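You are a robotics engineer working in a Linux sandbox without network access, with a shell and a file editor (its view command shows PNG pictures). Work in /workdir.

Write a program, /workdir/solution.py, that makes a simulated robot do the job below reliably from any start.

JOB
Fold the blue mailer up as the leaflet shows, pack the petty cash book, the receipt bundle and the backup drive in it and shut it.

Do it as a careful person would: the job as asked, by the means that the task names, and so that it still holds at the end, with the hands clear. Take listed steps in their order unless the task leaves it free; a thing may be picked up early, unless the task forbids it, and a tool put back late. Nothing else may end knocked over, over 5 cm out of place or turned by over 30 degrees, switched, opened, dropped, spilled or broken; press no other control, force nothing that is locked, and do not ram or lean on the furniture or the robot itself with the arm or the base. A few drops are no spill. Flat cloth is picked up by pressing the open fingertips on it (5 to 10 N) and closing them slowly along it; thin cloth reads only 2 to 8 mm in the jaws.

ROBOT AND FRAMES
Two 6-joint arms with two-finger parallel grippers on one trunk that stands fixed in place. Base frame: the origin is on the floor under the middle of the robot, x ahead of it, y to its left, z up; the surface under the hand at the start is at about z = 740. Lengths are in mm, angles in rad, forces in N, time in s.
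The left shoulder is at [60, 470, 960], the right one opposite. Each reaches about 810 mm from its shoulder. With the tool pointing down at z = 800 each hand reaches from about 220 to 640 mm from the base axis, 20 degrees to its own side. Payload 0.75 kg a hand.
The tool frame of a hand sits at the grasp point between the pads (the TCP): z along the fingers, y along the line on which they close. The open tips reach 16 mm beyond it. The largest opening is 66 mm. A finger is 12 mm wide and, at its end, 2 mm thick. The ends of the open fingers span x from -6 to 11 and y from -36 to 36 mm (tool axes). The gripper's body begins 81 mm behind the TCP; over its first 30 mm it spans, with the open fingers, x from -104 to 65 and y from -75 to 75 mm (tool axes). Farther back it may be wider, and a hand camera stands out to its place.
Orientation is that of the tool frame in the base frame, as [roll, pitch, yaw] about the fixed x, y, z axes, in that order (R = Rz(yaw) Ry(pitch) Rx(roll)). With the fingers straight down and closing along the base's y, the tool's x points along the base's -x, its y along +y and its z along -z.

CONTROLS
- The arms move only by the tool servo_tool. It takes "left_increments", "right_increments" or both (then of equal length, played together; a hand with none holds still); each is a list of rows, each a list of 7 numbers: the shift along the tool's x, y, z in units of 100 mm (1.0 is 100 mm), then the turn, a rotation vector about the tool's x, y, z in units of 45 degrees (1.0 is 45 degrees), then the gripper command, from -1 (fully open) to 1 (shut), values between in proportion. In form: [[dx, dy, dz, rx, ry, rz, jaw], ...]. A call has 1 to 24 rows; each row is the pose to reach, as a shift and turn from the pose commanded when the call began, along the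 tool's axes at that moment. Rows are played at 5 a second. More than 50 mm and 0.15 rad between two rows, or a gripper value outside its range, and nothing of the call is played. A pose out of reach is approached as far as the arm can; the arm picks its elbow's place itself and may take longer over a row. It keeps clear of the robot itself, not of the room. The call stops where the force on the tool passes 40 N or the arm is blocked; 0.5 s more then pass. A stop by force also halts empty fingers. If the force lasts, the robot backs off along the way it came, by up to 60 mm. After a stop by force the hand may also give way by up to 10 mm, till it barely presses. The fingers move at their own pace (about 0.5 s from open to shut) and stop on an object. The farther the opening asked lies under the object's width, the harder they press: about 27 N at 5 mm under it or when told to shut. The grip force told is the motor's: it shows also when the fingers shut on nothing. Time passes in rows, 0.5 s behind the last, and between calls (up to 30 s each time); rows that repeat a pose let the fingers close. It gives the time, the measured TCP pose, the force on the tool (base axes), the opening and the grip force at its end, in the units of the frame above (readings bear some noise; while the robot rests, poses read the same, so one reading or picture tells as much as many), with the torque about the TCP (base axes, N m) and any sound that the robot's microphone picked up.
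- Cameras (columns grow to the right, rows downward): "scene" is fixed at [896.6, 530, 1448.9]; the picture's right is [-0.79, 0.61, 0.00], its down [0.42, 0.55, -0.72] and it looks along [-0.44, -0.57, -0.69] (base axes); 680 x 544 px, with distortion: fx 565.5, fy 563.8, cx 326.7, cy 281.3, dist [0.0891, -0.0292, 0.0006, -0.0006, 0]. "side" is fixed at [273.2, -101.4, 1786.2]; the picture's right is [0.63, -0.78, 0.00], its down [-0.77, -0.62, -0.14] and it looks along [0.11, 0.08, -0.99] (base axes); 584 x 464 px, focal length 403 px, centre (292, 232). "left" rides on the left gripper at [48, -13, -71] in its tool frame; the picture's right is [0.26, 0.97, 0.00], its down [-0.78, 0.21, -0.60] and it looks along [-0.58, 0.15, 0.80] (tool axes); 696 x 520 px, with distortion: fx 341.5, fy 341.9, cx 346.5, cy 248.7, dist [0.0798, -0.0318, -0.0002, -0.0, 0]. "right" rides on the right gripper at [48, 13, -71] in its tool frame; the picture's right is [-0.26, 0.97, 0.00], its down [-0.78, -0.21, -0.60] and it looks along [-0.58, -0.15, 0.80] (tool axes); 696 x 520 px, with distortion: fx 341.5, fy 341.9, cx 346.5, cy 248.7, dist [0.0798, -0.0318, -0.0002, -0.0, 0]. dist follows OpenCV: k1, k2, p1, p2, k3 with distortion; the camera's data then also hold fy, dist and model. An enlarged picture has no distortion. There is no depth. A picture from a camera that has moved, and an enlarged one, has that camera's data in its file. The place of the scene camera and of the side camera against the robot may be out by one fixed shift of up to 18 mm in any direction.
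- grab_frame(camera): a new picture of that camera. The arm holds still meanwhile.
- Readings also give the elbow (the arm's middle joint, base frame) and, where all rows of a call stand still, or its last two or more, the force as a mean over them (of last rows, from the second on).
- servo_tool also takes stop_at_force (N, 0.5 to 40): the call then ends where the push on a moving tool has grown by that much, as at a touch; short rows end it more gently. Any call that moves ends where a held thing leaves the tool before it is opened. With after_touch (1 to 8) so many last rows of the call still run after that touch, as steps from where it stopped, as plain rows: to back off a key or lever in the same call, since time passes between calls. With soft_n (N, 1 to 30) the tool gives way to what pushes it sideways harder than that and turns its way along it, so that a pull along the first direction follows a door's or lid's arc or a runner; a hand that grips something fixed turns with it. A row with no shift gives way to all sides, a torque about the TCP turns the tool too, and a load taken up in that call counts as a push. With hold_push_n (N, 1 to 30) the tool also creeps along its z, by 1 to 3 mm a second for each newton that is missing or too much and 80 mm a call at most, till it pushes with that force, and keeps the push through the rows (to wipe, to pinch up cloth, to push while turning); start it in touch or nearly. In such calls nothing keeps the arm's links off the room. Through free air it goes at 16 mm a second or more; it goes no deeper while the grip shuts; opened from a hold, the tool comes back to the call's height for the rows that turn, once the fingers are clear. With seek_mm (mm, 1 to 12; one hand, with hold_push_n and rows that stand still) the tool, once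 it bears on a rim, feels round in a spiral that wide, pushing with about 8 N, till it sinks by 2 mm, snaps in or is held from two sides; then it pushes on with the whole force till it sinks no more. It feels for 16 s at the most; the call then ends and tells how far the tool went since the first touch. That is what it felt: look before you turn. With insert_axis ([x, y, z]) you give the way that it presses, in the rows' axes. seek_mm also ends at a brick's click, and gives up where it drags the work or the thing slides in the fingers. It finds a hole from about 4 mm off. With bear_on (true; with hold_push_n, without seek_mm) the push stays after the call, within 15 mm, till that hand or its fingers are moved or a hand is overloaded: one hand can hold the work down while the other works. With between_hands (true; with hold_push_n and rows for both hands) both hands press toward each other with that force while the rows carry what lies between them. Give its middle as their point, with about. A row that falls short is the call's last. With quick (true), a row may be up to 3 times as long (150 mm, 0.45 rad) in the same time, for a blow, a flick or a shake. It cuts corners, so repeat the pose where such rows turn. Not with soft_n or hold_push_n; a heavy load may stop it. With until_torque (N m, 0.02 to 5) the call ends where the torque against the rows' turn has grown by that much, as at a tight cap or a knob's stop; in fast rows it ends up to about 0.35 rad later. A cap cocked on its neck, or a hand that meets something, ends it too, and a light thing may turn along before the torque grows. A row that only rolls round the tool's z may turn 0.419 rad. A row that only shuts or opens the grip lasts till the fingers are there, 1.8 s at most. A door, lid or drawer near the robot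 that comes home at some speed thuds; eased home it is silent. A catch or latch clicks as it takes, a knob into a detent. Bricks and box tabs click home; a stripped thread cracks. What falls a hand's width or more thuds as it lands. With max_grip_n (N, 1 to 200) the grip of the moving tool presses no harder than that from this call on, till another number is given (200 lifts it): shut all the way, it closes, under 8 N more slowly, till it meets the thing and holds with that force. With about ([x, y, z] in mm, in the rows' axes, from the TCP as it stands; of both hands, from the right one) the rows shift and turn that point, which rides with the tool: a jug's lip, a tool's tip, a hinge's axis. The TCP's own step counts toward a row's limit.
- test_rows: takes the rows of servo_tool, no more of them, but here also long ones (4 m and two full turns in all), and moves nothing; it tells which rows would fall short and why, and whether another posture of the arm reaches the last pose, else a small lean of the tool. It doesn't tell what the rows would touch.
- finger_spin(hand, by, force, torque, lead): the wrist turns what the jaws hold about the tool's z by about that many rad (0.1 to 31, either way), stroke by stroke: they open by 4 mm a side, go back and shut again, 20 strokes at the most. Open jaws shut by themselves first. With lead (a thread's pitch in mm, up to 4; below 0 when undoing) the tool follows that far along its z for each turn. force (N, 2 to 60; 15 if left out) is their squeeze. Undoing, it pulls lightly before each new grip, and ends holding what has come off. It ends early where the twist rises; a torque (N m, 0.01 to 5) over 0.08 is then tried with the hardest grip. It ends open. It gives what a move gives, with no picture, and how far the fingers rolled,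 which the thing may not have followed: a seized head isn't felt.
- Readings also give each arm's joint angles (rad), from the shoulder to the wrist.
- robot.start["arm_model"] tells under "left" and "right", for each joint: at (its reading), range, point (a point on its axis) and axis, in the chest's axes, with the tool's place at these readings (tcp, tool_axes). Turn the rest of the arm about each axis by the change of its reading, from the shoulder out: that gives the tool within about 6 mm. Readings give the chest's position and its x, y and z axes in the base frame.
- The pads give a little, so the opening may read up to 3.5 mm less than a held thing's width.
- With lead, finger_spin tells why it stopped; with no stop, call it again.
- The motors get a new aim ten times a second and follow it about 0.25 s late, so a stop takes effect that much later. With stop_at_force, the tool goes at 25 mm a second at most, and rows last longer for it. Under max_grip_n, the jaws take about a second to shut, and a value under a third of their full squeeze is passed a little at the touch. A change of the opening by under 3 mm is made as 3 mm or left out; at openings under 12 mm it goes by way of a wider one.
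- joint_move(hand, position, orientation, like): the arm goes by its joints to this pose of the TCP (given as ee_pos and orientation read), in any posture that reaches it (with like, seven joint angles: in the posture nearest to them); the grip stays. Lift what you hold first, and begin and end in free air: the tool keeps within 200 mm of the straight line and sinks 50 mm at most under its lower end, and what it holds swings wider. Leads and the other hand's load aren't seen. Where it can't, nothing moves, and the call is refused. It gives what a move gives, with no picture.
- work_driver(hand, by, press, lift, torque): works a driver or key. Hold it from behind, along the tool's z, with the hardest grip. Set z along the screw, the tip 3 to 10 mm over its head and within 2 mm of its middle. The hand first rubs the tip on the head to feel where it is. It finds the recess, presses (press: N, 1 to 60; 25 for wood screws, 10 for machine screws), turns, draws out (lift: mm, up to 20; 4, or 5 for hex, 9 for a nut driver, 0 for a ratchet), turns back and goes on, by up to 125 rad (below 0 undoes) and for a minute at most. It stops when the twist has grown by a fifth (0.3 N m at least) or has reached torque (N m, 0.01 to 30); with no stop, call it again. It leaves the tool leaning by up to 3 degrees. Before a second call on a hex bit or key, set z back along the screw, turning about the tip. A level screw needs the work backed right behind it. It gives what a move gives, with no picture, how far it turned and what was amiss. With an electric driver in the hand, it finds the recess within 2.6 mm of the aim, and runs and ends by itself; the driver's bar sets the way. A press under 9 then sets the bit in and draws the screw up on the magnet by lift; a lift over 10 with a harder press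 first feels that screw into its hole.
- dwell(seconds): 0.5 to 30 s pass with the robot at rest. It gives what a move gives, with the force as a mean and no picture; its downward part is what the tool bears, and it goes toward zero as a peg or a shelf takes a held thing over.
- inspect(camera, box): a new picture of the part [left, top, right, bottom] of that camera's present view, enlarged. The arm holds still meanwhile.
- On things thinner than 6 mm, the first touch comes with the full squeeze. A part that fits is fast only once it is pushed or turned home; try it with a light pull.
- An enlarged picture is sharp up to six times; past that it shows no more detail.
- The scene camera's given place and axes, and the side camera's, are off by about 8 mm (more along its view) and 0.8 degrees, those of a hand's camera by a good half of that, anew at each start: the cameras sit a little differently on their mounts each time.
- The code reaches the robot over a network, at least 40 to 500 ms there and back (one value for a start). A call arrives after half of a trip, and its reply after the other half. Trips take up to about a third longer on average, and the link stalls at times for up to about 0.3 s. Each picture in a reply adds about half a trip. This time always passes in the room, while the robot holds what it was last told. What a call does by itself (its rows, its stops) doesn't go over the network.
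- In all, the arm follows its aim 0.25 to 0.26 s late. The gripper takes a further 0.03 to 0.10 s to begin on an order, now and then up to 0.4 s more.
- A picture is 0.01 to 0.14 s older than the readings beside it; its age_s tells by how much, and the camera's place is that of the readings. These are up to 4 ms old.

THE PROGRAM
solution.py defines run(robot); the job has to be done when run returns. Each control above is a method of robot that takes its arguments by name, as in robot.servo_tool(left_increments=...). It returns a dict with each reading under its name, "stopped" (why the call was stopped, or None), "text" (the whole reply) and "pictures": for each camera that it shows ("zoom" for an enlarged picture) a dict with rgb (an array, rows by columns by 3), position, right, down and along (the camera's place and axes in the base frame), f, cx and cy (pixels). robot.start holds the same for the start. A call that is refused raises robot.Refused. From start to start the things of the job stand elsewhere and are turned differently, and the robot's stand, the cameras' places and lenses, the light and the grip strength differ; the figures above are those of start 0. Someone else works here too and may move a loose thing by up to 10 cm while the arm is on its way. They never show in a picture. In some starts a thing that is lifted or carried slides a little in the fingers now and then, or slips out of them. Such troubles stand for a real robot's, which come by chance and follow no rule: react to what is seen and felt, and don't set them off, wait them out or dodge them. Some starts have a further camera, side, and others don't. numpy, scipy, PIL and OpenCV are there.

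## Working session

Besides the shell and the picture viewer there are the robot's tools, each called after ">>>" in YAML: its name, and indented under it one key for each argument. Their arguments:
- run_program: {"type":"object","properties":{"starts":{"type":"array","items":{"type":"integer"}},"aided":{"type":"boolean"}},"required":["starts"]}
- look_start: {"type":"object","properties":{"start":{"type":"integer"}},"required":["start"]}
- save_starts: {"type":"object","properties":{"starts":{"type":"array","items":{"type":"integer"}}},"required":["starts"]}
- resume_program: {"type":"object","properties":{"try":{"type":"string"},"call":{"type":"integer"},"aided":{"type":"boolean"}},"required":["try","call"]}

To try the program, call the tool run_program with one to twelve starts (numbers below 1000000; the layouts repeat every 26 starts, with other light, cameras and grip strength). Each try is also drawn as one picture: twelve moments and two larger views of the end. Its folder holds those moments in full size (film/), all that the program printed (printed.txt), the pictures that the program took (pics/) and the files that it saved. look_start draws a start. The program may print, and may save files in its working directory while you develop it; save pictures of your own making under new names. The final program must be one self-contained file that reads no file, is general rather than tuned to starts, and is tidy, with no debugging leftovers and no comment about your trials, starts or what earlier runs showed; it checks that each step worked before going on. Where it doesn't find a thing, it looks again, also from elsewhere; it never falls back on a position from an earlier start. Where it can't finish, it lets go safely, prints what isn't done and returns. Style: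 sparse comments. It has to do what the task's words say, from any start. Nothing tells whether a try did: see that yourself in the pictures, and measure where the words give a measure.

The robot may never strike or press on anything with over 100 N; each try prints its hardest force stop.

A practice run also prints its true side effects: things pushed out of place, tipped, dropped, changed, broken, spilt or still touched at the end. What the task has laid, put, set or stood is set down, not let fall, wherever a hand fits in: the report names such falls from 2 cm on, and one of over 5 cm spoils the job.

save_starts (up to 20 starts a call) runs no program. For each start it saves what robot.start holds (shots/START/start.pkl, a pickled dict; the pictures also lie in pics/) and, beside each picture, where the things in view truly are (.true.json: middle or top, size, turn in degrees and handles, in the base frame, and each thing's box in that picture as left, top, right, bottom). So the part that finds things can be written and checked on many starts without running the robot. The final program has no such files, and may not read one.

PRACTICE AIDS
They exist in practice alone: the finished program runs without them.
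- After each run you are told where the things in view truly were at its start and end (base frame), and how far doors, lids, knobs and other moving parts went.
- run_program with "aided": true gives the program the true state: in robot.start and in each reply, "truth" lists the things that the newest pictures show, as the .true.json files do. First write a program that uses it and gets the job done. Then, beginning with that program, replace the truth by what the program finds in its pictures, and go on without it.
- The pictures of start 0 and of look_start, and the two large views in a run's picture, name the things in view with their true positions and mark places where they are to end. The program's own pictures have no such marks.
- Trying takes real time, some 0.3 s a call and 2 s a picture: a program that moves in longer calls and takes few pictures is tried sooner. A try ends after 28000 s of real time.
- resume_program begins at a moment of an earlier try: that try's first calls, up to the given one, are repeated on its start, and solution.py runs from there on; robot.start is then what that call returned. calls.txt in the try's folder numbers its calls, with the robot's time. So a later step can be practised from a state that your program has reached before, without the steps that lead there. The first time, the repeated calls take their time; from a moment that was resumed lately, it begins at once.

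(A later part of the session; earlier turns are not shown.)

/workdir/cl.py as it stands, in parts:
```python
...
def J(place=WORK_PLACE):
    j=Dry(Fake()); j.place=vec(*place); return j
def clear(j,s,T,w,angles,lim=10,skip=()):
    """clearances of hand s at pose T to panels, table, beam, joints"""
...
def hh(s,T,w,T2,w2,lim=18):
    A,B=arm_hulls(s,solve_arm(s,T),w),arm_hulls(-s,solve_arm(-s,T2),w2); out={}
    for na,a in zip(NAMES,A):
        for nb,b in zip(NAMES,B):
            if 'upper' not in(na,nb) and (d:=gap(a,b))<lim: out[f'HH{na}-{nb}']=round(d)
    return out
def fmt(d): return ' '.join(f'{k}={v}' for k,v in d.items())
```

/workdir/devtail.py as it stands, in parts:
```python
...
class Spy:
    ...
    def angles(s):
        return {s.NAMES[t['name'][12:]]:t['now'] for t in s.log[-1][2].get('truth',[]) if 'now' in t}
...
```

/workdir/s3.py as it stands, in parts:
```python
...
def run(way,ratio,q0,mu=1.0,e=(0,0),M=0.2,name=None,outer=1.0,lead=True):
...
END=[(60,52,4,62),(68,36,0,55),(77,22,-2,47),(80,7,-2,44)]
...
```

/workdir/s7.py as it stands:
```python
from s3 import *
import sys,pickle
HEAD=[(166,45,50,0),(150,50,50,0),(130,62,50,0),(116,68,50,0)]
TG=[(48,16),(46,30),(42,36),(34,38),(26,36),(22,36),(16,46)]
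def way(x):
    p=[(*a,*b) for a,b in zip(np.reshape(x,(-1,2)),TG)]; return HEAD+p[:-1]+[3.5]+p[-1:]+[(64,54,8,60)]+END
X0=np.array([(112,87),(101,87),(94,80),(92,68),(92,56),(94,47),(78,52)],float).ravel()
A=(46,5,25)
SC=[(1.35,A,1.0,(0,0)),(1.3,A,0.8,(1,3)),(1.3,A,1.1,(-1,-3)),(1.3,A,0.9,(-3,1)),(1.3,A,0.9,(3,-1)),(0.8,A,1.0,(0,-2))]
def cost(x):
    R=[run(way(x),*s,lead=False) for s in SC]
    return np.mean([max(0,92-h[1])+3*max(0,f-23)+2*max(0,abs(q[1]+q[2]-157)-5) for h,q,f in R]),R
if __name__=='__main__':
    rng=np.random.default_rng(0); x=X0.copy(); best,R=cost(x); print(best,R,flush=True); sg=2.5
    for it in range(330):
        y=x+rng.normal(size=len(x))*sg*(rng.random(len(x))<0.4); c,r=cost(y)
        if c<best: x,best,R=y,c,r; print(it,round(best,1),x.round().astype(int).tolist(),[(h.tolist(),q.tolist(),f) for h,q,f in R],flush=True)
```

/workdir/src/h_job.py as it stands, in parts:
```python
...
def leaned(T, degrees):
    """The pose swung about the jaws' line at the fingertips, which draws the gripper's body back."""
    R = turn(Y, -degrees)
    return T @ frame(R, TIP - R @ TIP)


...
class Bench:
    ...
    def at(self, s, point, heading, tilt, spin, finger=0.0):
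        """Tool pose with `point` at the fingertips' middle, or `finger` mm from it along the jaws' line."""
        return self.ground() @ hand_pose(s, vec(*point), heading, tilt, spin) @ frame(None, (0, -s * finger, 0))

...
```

```bash
cd /workdir; tail -2 tmp/s7.txt | cut -c1-420; cat > t4.py <<'E'
from cl import *
A=dict(back=88,front=88,wingL=0,wingR=0,earFL=90,earFR=90,earBL=90,earBR=90,outerL=90,topL=70,innerL=110,outerR=90,topR=90,innerR=90)
for place in [(405,0,0),(392,0,7),(418,0,-6)]:
  j=J(place); print(place); j.angles.update(A)
  for hp in (((-12,55),(-90,10,-180)),((-12,52),(-90,17,-180)),((-12,62),(-90,12,-180)),((-20,55),(-90,16,-150))):
   H=j.at(-1,(*hp[0],1),*hp[1]); print(hp,fmt(clear(j,-1,H,0,A,12,skip=('floor',))))
   for v,z,t,g in ((105,8,-5,0),(100,11,-10,15),(100,10,-14,19),(100,10,-18,23)):
    T=leaned(j.at(1,(-22,v,z),-90,t,0,-g/2),16)
    print('  ',t,fmt(clear(j,1,T,max(g,9),A,12,skip=('outerL','topL','innerL','earFL','earBL','floor'))),fmt(hh(1,T,g,H,0,25)))
E
python3 t4.py
```

```text
19 1.8 [115, 86, 101, 90, 94, 85, 90, 68, 92, 56, 95, 44, 77, 53] [([91, 93, 40], [88, 59, 96], 16), ([88, 86, 45], [89, 54, 103], 13), ([91, 96, 41], [88, 63, 90], 20), ([90, 91, 40], [88, 58, 92], 14), ([90, 96, 39], [89, 62, 99], 17), ([91, 99, 37], [90, 99, 57], 14)]
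20 1.5 [116, 86, 101, 90, 94, 80, 92, 67, 92, 56, 95, 44, 77, 53] [([91, 93, 40], [88, 59, 96], 17), ([88, 86, 45], [89, 54, 103], 13), ([91, 96, 41], [88, 63, 90], 20), ([90, 91, 40], [88, 58, 93], 14), ([90, 96, 39], [89, 61, 99], 17), ([91, 99, 37], [90, 99, 57], 15)]
(405, 0, 0)
((-12, 55), (-90, 10, -180)) fA-TABLE=1 fA-earBR=12 fA-earFR=11 fA-topR=7 fA-innerR=7 fB-TABLE=1 cam-topR=9 cam-innerR=9
   -5 fA-TABLE=7 fA-front=4 fB-TABLE=6 fB-front=3 rail-front=11 cam-front=10 HHrail-rail=17
   -10 fA-front=5 fB-TABLE=9 fB-front=3 rail-front=8 cam-front=10 HHrail-rail=12
   -14 fA-front=5 fB-TABLE=8 fB-front=3 rail-front=2 cam-front=10 HHrail-rail=5 HHwrist-rail=19
   -18 fA-front=5 fB-TABLE=8 fB-front=2 rail-front=-2 cam-front=10 HHrail-rail=4 HHwrist-rail=16
((-12, 52), (-90, 17, -180)) fA-TABLE=0 fA-earBR=7 fA-earFR=5 fA-outerR=7 fA-topR=1 fA-innerR=1 fB-TABLE=1 rail-earFR=12 rail-outerR=8 rail-topR=8 rail-innerR=10 cam-earBR=7 cam-outerR=9 cam-topR=4 cam-innerR=4
   -5 fA-TABLE=7 fA-front=4 fB-TABLE=6 fB-front=3 rail-front=11 cam-front=10 HHrail-rail=24
   -10 fA-front=5 fB-TABLE=9 fB-front=3 rail-front=8 cam-front=10 HHrail-rail=19
   -14 fA-front=5 fB-TABLE=8 fB-front=3 rail-front=2 cam-front=10 HHrail-rail=13
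   -18 fA-front=5 fB-TABLE=8 fB-front=2 rail-front=-2 cam-front=10 HHrail-rail=12 HHwrist-rail=22
((-12, 62), (-90, 12, -180)) fA-TABLE=1 fA-earBR=3 fA-earFR=2 fA-outerR=4 fA-topR=-2 fA-innerR=-2 fB-TABLE=1 cam-earBR=10 cam-outerR=7 cam-topR=7 cam-innerR=9
   -5 fA-TABLE=7 fA-front=4 fB-TABLE=6 fB-front=3 rail-front=11 cam-front=10 
   -10 fA-front=5 fB-TABLE=9 fB-front=3 rail-front=8 cam-front=10 HHrail-rail=21
   -14 fA-front=5 fB-TABLE=8 fB-front=3 rail-front=2 cam-front=10 HHrail-rail=16
   -18 fA-front=5 fB-TABLE=8 fB-front=2 rail-front=-2 cam-front=10 HHrail-rail=9 HHwrist-rail=22
((-20, 55), (-90, 16, -150)) fA-TABLE=0 fA-front=6 fA-earFR=-2 fA-outerR=-1 fA-topR=-6 fA-innerR=-6 fB-TABLE=0 rail-front=11 rail-outerR=9 rail-topR=10 rail-innerR=11 cam-earBR=7 cam-outerR=3 cam-topR=4 cam-innerR=5
   -5 fA-TABLE=7 fA-front=4 fB-TABLE=6 fB-front=3 rail-front=11 cam-front=10 
   -10 fA-front=5 fB-TABLE=9 fB-front=3 rail-front=8 cam-front=10 HHrail-rail=24
   -14 fA-front=5 fB-TABLE=8 fB-front=3 rail-front=2 cam-front=10 HHrail-rail=23
   -18 fA-front=5 fB-TABLE=8 fB-front=2 rail-front=-2 cam-front=10 HHrail-rail=23 HHwrist-d405=19
(392, 0, 7)
((-12, 55), (-90, 10, -180)) fA-TABLE=1 fA-earBR=12 fA-earFR=11 fA-topR=7 fA-innerR=7 fB-TABLE=1 cam-topR=9 cam-innerR=9
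   -5 fA-TABLE=7 fA-front=4 fB-TABLE=6 fB-front=3 rail-front=11 cam-front=10 HHrail-rail=17
   -10 fA-front=5 fB-TABLE=9 fB-front=3 rail-front=8 cam-front=10 HHrail-rail=12
   -14 fA-front=5 fB-TABLE=8 fB-front=3 rail-front=2 cam-front=10 HHrail-rail=5 HHwrist-rail=22
   -18 fA-front=5 fB-TABLE=8 fB-front=2 rail-front=-2 cam-front=10 HHrail-rail=4 HHwrist-rail=15
((-12, 52), (-90, 17, -180)) fA-TABLE=0 fA-earBR=7 fA-earFR=5 fA-outerR=7 fA-topR=1 fA-innerR=1 fB-TABLE=1 rail-earFR=12 rail-outerR=8 rail-topR=8 rail-innerR=10 cam-earBR=7 cam-outerR=9 cam-topR=4 cam-innerR=4
   -5 fA-TABLE=7 fA-front=4 fB-TABLE=6 fB-front=3 rail-front=11 cam-front=10 HHrail-rail=24
   -10 fA-front=5 fB-TABLE=9 fB-front=3 rail-front=8 cam-front=10 HHrail-rail=19
   -14 fA-front=5 fB-TABLE=8 fB-front=3 rail-front=2 cam-front=10 HHrail-rail=13
   -18 fA-front=5 fB-TABLE=8 fB-front=2 rail-front=-2 cam-front=10 HHrail-rail=12 HHwrist-rail=24
((-12, 62), (-90, 12, -180)) fA-TABLE=1 fA-earBR=3 fA-earFR=2 fA-outerR=4 fA-topR=-2 fA-innerR=-2 fB-TABLE=1 cam-earBR=10 cam-outerR=7 cam-topR=7 cam-innerR=9
   -5 fA-TABLE=7 fA-front=4 fB-TABLE=6 fB-front=3 rail-front=11 cam-front=10 
   -10 fA-front=5 fB-TABLE=9 fB-front=3 rail-front=8 cam-front=10 HHrail-rail=21
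   -14 fA-front=5 fB-TABLE=8 fB-front=3 rail-front=2 cam-front=10 HHrail-rail=16
   -18 fA-front=5 fB-TABLE=8 fB-front=2 rail-front=-2 cam-front=10 HHrail-rail=9 HHwrist-rail=24
((-20, 55), (-90, 16, -150)) fA-TABLE=0 fA-front=6 fA-earFR=-2 fA-outerR=-1 fA-topR=-6 fA-innerR=-6 fB-TABLE=0 rail-front=11 rail-outerR=9 rail-topR=10 rail-innerR=11 cam-earBR=7 cam-outerR=3 cam-topR=4 cam-innerR=5
   -5 fA-TABLE=7 fA-front=4 fB-TABLE=6 fB-front=3 rail-front=11 cam-front=10 
   -10 fA-front=5 fB-TABLE=9 fB-front=3 rail-front=8 cam-front=10 HHrail-rail=24
   -14 fA-front=5 fB-TABLE=8 fB-front=3 rail-front=2 cam-front=10 HHrail-rail=23
   -18 fA-front=5 fB-TABLE=8 fB-front=2 rail-front=-2 cam-front=10 HHrail-rail=23 HHwrist-d405=16
(418, 0, -6)
((-12, 55), (-90, 10, -180)) fA-TABLE=1 fA-earBR=12 fA-earFR=11 fA-topR=7 fA-innerR=7 fB-TABLE=1 cam-topR=9 cam-innerR=9
   -5 fA-TABLE=7 fA-front=4 fB-TABLE=6 fB-front=3 rail-front=11 cam-front=10 HHrail-rail=17
   -10 fA-front=5 fB-TABLE=9 fB-front=3 rail-front=8 cam-front=10 HHrail-rail=12 HHwrist-rail=22
   -14 fA-front=5 fB-TABLE=8 fB-front=3 rail-front=2 cam-front=10 HHrail-rail=5 HHwrist-rail=20
   -18 fA-front=5 fB-TABLE=8 fB-front=2 rail-front=-2 cam-front=10 HHrail-rail=4 HHwrist-rail=12
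((-12, 52), (-90, 17, -180)) fA-TABLE=0 fA-earBR=7 fA-earFR=5 fA-outerR=7 fA-topR=1 fA-innerR=1 fB-TABLE=1 rail-earFR=12 rail-outerR=8 rail-topR=8 rail-innerR=10 cam-earBR=7 cam-outerR=9 cam-topR=4 cam-innerR=4
   -5 fA-TABLE=7 fA-front=4 fB-TABLE=6 fB-front=3 rail-front=11 cam-front=10 HHrail-rail=24
   -10 fA-front=5 fB-TABLE=9 fB-front=3 rail-front=8 cam-front=10 HHrail-rail=19
   -14 fA-front=5 fB-TABLE=8 fB-front=3 rail-front=2 cam-front=10 HHrail-rail=13 HHwrist-rail=24
   -18 fA-front=5 fB-TABLE=8 fB-front=2 rail-front=-2 cam-front=10 HHrail-rail=12 HHwrist-rail=23
((-12, 62), (-90, 12, -180)) fA-TABLE=1 fA-earBR=3 fA-earFR=2 fA-outerR=4 fA-topR=-2 fA-innerR=-2 fB-TABLE=1 cam-earBR=10 cam-outerR=7 cam-topR=7 cam-innerR=9
   -5 fA-TABLE=7 fA-front=4 fB-TABLE=6 fB-front=3 rail-front=11 cam-front=10 
   -10 fA-front=5 fB-TABLE=9 fB-front=3 rail-front=8 cam-front=10 HHrail-rail=21
   -14 fA-front=5 fB-TABLE=8 fB-front=3 rail-front=2 cam-front=10 HHrail-rail=16 HHwrist-rail=24
   -18 fA-front=5 fB-TABLE=8 fB-front=2 rail-front=-2 cam-front=10 HHrail-rail=9 HHwrist-rail=23
((-20, 55), (-90, 16, -150)) fA-TABLE=0 fA-front=6 fA-earFR=-2 fA-outerR=-1 fA-topR=-6 fA-innerR=-6 fB-TABLE=0 rail-front=11 rail-outerR=9 rail-topR=10 rail-innerR=11 cam-earBR=7 cam-outerR=3 cam-topR=4 cam-innerR=5
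   -5 fA-TABLE=7 fA-front=4 fB-TABLE=6 fB-front=3 rail-front=11 cam-front=10 
   -10 fA-front=5 fB-TABLE=9 fB-front=3 rail-front=8 cam-front=10 HHrail-rail=24
   -14 fA-front=5 fB-TABLE=8 fB-front=3 rail-front=2 cam-front=10 HHrail-rail=23
   -18 fA-front=5 fB-TABLE=8 fB-front=2 rail-front=-2 cam-front=10 HHrail-rail=23 HHwrist-d405=22
```

```bash
cd /workdir; cat > t4.py <<'E'
from cl import *
A=dict(back=90,front=88,wingL=5,wingR=5,earFL=90,earFR=90,earBL=90,earBR=90,outerL=90,topL=70,innerL=110,outerR=90,topR=90,innerR=90)
for place in [(405,0,0)]:
  j=J(place); print(place); j.angles.update(A)
  for hp in (((-12,55),(-90,10,-180)),((-12,53),(-90,10,-168)),((-8,53),(-90,11,-170)),((-10,55),(-90,8,-165))):
   H=j.at(-1,(*hp[0],1),*hp[1]); print(hp,fmt(clear(j,-1,H,0,A,14,skip=('floor',))))
   for v,z,t,g,ln in ((100,17,-9,13,16),(100,15,-15,18,16),(100,15,-15,18,12)):
    T=leaned(j.at(1,(-22,v,z),-90,t,0,-g/2),ln)
    print('  ',t,ln,fmt(clear(j,1,T,max(g,9),A,16,skip=('outerL','topL','innerL','earFL','earBL','floor'))),fmt(hh(1,T,g,H,0,25)))
E
python3 t4.py
```

```text
(405, 0, 0)
((-12, 55), (-90, 10, -180)) fA-TABLE=1 fA-earBR=12 fA-earFR=11 fA-topR=7 fA-innerR=7 fB-TABLE=1 rail-outerR=13 rail-topR=13 cam-earBR=13 cam-topR=9 cam-innerR=9 wrist-lid=11 wrist-tuck=11
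   -9 16 fA-front=6 fB-TABLE=15 fB-front=5 rail-front=14 d405-lid=10 d405-wingL=9 cam-front=15 HHrail-rail=13
   -15 16 fA-front=6 fB-TABLE=13 fB-front=4 rail-front=5 d405-lid=10 d405-wingL=10 cam-front=11 HHrail-rail=4 HHwrist-rail=17
   -15 12 fA-front=10 fB-TABLE=13 fB-front=8 rail-front=7 d405-lid=3 d405-tuck=16 d405-wingL=3 cam-front=12 HHrail-rail=4 HHwrist-rail=16
((-12, 53), (-90, 10, -168)) fA-TABLE=0 fA-earBR=9 fA-earFR=13 fA-outerR=10 fA-topR=4 fA-innerR=4 fB-TABLE=1 rail-outerR=13 rail-topR=13 cam-lid=10 cam-earBR=10 cam-outerR=7 cam-topR=7 cam-innerR=8 wrist-lid=11 wrist-tuck=11
   -9 16 fA-front=6 fB-TABLE=15 fB-front=5 rail-front=14 d405-lid=10 d405-wingL=9 cam-front=15 HHrail-rail=7
   -15 16 fA-front=6 fB-TABLE=13 fB-front=4 rail-front=5 d405-lid=10 d405-wingL=10 cam-front=11 HHrail-rail=5 HHwrist-rail=21
   -15 12 fA-front=10 fB-TABLE=13 fB-front=8 rail-front=7 d405-lid=3 d405-tuck=16 d405-wingL=3 cam-front=12 HHrail-rail=-1 HHwrist-rail=18
((-8, 53), (-90, 11, -170)) fA-TABLE=0 fA-earBR=9 fA-earFR=13 fA-outerR=9 fA-topR=4 fA-innerR=4 fB-TABLE=1 rail-outerR=12 rail-topR=12 rail-innerR=14 cam-back=12 cam-lid=7 cam-earBR=9 cam-wingR=14 cam-outerR=6 cam-topR=6 cam-innerR=8 wrist-lid=8 wrist-tuck=8
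   -9 16 fA-front=6 fB-TABLE=15 fB-front=5 rail-front=14 d405-lid=10 d405-wingL=9 cam-front=15 HHrail-rail=9
   -15 16 fA-front=6 fB-TABLE=13 fB-front=4 rail-front=5 d405-lid=10 d405-wingL=10 cam-front=11 HHrail-rail=7 HHwrist-rail=22
   -15 12 fA-front=10 fB-TABLE=13 fB-front=8 rail-front=7 d405-lid=3 d405-tuck=16 d405-wingL=3 cam-front=12 HHrail-rail=1 HHwrist-rail=20
((-10, 55), (-90, 8, -165)) fA-TABLE=1 fA-earBR=9 fA-earFR=13 fA-outerR=9 fA-topR=4 fA-innerR=4 fB-TABLE=1 cam-back=14 cam-lid=8 cam-earBR=12 cam-outerR=9 cam-topR=9 cam-innerR=10 wrist-lid=10 wrist-tuck=10
   -9 16 fA-front=6 fB-TABLE=15 fB-front=5 rail-front=14 d405-lid=10 d405-wingL=9 cam-front=15 HHrail-rail=9
   -15 16 fA-front=6 fB-TABLE=13 fB-front=4 rail-front=5 d405-lid=10 d405-wingL=10 cam-front=11 HHrail-rail=9 HHwrist-rail=24
   -15 12 fA-front=10 fB-TABLE=13 fB-front=8 rail-front=7 d405-lid=3 d405-tuck=16 d405-wingL=3 cam-front=12 HHrail-rail=3 HHwrist-rail=21
```

```bash
cd /workdir; pkill -f s7.py; tail -1 tmp/s7.txt | cut -c1-420; cat > s8.py <<'E'
from s3 import *
RE=[(141,71,55,50),(116,80,48,50),(91,83,42,50),(59,75,25,54),(55,60,12,58)]
B=(49,34,86)
if __name__=='__main__':
    print(run(RE+END,1.3,B,name='tmp/m.png',lead=False))
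    for q0 in (B,(49,50,60),(40,25,95),(55,57,65),(52,57,40)):
      for e in ((0,0),(3,-3),(-3,3),(3,3),(-3,-3)): print(q0,e,run(RE+END,1.3,q0,e=e,lead=False)[1:])
E
python3 s8.py
```

```text
20 1.5 [116, 86, 101, 90, 94, 80, 92, 67, 92, 56, 95, 44, 77, 53] [([91, 93, 40], [88, 59, 96], 17), ([88, 86, 45], [89, 54, 103], 13), ([91, 96, 41], [88, 63, 90], 20), ([90, 91, 40], [88, 58, 93], 14), ([90, 96, 39], [89, 61, 99], 17), ([91, 99, 37], [90, 99, 57], 15)]
[116.  80.  48.  50.] [49. 34. 86.] lag [0. 0.] F 0.0
[91. 83. 42. 50.] [63. 32. 84.] lag [ 5. -1.] F 5.2
[59. 75. 25. 54.] [87. 34. 86.] lag [ 4. -1.] F 4.7
[55. 60. 12. 58.] [83. 34. 86.] lag [4. 1.] F 6.1
[60. 52.  4. 62.] [78. 34. 88.] lag [0. 3.] F 4.1
[68. 36.  0. 55.] [81. 33. 94.] lag [-5. 13.] F 12.4
[77. 22. -2. 47.] [ 88.  45. 103.] lag [-5.  5.] F 4.2
[80.  7. -2. 44.] [ 88.  47. 106.] lag [-4.  5.] F 4.1
(None, array([ 88,  47, 106]), 13)
(49, 34, 86) (0, 0) (array([ 88,  47, 106]), 13)
(49, 34, 86) (3, -3) (array([ 89,  47, 109]), 12)
(49, 34, 86) (-3, 3) (array([ 88,  46, 104]), 10)
(49, 34, 86) (3, 3) (array([ 89,  47, 112]), 19)
(49, 34, 86) (-3, -3) (array([ 91,  48, 103]), 8)
(49, 50, 60) (0, 0) (array([88, 64, 95]), 12)
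(49, 50, 60) (3, -3) (array([88, 63, 94]), 8)
(49, 50, 60) (-3, 3) (array([88, 63, 91]), 10)
(49, 50, 60) (3, 3) (array([89, 64, 95]), 19)
(49, 50, 60) (-3, -3) (array([89, 64, 88]), 8)
(40, 25, 95) (0, 0) (array([ 89,  38, 115]), 13)
(40, 25, 95) (3, -3) (array([ 89,  39, 117]), 14)
(40, 25, 95) (-3, 3) (array([ 88,  37, 112]), 10)
(40, 25, 95) (3, 3) (array([ 89,  38, 120]), 19)
(40, 25, 95) (-3, -3) (array([ 91,  40, 112]), 8)
(55, 57, 65) (0, 0) (array([82, 71, 84]), 12)
(55, 57, 65) (3, -3) (array([83, 72, 86]), 10)
(55, 57, 65) (-3, 3) (array([82, 71, 81]), 15)
(55, 57, 65) (3, 3) (array([76, 70, 87]), 10)
(55, 57, 65) (-3, -3) (array([83, 74, 79]), 14)
(52, 57, 40) (0, 0) (array([88, 71, 87]), 7)
(52, 57, 40) (3, -3) (array([88, 70, 88]), 6)
(52, 57, 40) (-3, 3) (array([88, 71, 84]), 11)
(52, 57, 40) (3, 3) (array([88, 71, 88]), 18)
(52, 57, 40) (-3, -3) (array([91, 99, 50]), 42)
```

View /workdir/tmp/m.png

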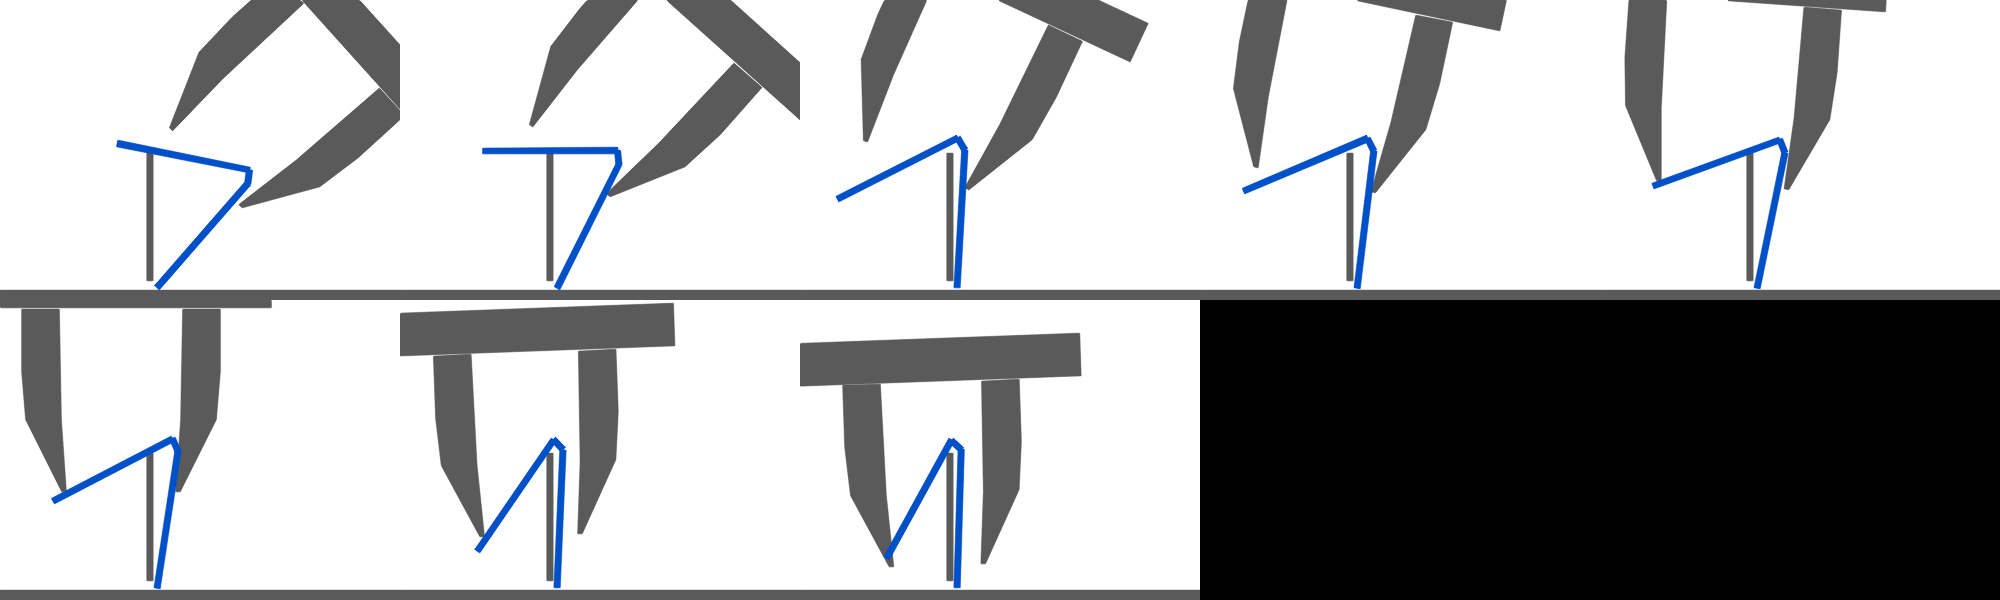

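```bash
cd /workdir; cat > s8.py <<'E'
from s3 import *
RE=[(138,78,55,58),(112,86,48,58),(87,88,42,56),(62,80,28,52),(62,62,13,47),(64,48,4,46),(69,35,0,46)]
B=(49,34,86)
if __name__=='__main__':
    for q0 in (B,(49,50,60),(40,25,95),(55,57,65),(52,57,40),(30,15,70)):
      print(q0,[run(RE+END[2:],1.3,q0,e=e,lead=False)[1:] for e in ((0,0),(3,-3),(-3,3),(3,3),(-3,-3))])
E
python3 s8.py | sed 's/array//g'
```

```text
(49, 34, 86) [(([ 88,  47, 106]), 6), (([ 89,  47, 109]), 6), (([ 88,  46, 104]), 7), (([ 89,  47, 112]), 6), (([ 91,  48, 103]), 7)]
(49, 50, 60) [(([88, 64, 95]), 6), (([88, 63, 94]), 6), (([88, 63, 91]), 7), (([89, 64, 95]), 6), (([89, 64, 88]), 8)]
(40, 25, 95) [(([ 89,  38, 115]), 6), (([ 89,  39, 117]), 6), (([ 88,  37, 112]), 7), (([ 89,  38, 120]), 6), (([ 91,  40, 112]), 8)]
(55, 57, 65) [(([82, 71, 84]), 15), (([83, 72, 86]), 12), (([82, 71, 81]), 18), (([76, 70, 87]), 13), (([83, 74, 79]), 17)]
(52, 57, 40) [(([88, 71, 87]), 6), (([88, 70, 88]), 6), (([88, 71, 84]), 8), (([88, 71, 88]), 6), (([89, 72, 81]), 10)]
(30, 15, 70) [(([ 84,  27, 103]), 7), (([ 84,  26, 104]), 9), (([ 84,  28, 101]), 7), (([79, 26, 98]), 11), (([ 88,  29, 105]), 7)]
```

```bash
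cd /workdir; cat > s9.py <<'E'
from s3 import *
from multiprocessing import Pool
T=[(115,86,48,16),(101,89,46,30),(94,81,42,36),(92,67,34,38),(92,56,26,36),(95,45,22,36),3.5,(77,53,16,46),(64,54,8,60)]+END
H={'a':[(178,45,50,0),(150,50,50,0),(130,62,50,0),(116,68,50,0)],'b':[(180,36,52,0),(150,42,52,0),(130,56,52,0),(116,66,50,0)]}
def one(a):
    h,q,f=run(H[a[0]]+T,1.3,a[1],e=a[2],lead=False); return f'{h[1]}/{q[1]+q[2]}/{f}'
if __name__=='__main__':
  with Pool(2) as p:
    for k in H:
      for q0 in ((38,5,25),(46,5,25),(53,5,25),(46,20,22),(46,3,40)):
        print(k,q0,p.map(one,[(k,q0,e) for e in ((0,0),(3,-3),(-3,3),(3,3),(-3,-3),(0,-5),(0,5))]))
E
python3 s9.py
```

```text
a (38, 5, 25) ['93/158/17', '97/156/22', '16/85/50', '13/131/50', '90/152/21', '87/155/26', '14/72/49']
a (46, 5, 25) ['93/158/17', '97/156/22', '87/154/14', '86/159/15', '90/152/21', '86/154/30', '16/116/90']
a (53, 5, 25) ['93/158/17', '97/156/22', '87/154/14', '86/159/15', '90/152/21', '86/154/26', '79/156/13']
a (46, 20, 22) ['96/157/15', '98/156/19', '86/154/12', '24/105/91', '96/152/18', '94/155/22', '24/113/90']
a (46, 3, 40) ['82/152/15', '83/156/19', '68/151/13', '73/159/14', '62/151/18', '68/154/24', '14/127/90']
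b (38, 5, 25) ['93/158/17', '97/156/22', '87/154/14', '86/159/15', '90/152/21', '87/155/26', '79/156/13']
b (46, 5, 25) ['93/158/17', '97/156/22', '87/154/14', '86/159/15', '90/152/21', '86/154/31', '79/156/13']
b (53, 5, 25) ['93/158/17', '97/156/22', '87/154/14', '86/159/15', '90/152/21', '86/154/26', '79/156/13']
b (46, 20, 22) ['96/157/15', '98/156/19', '86/154/12', '83/158/13', '96/152/18', '94/155/22', '75/155/11']
b (46, 3, 40) ['82/152/15', '83/156/19', '68/151/13', '73/159/14', '62/151/18', '68/154/24', '22/154/12']
```

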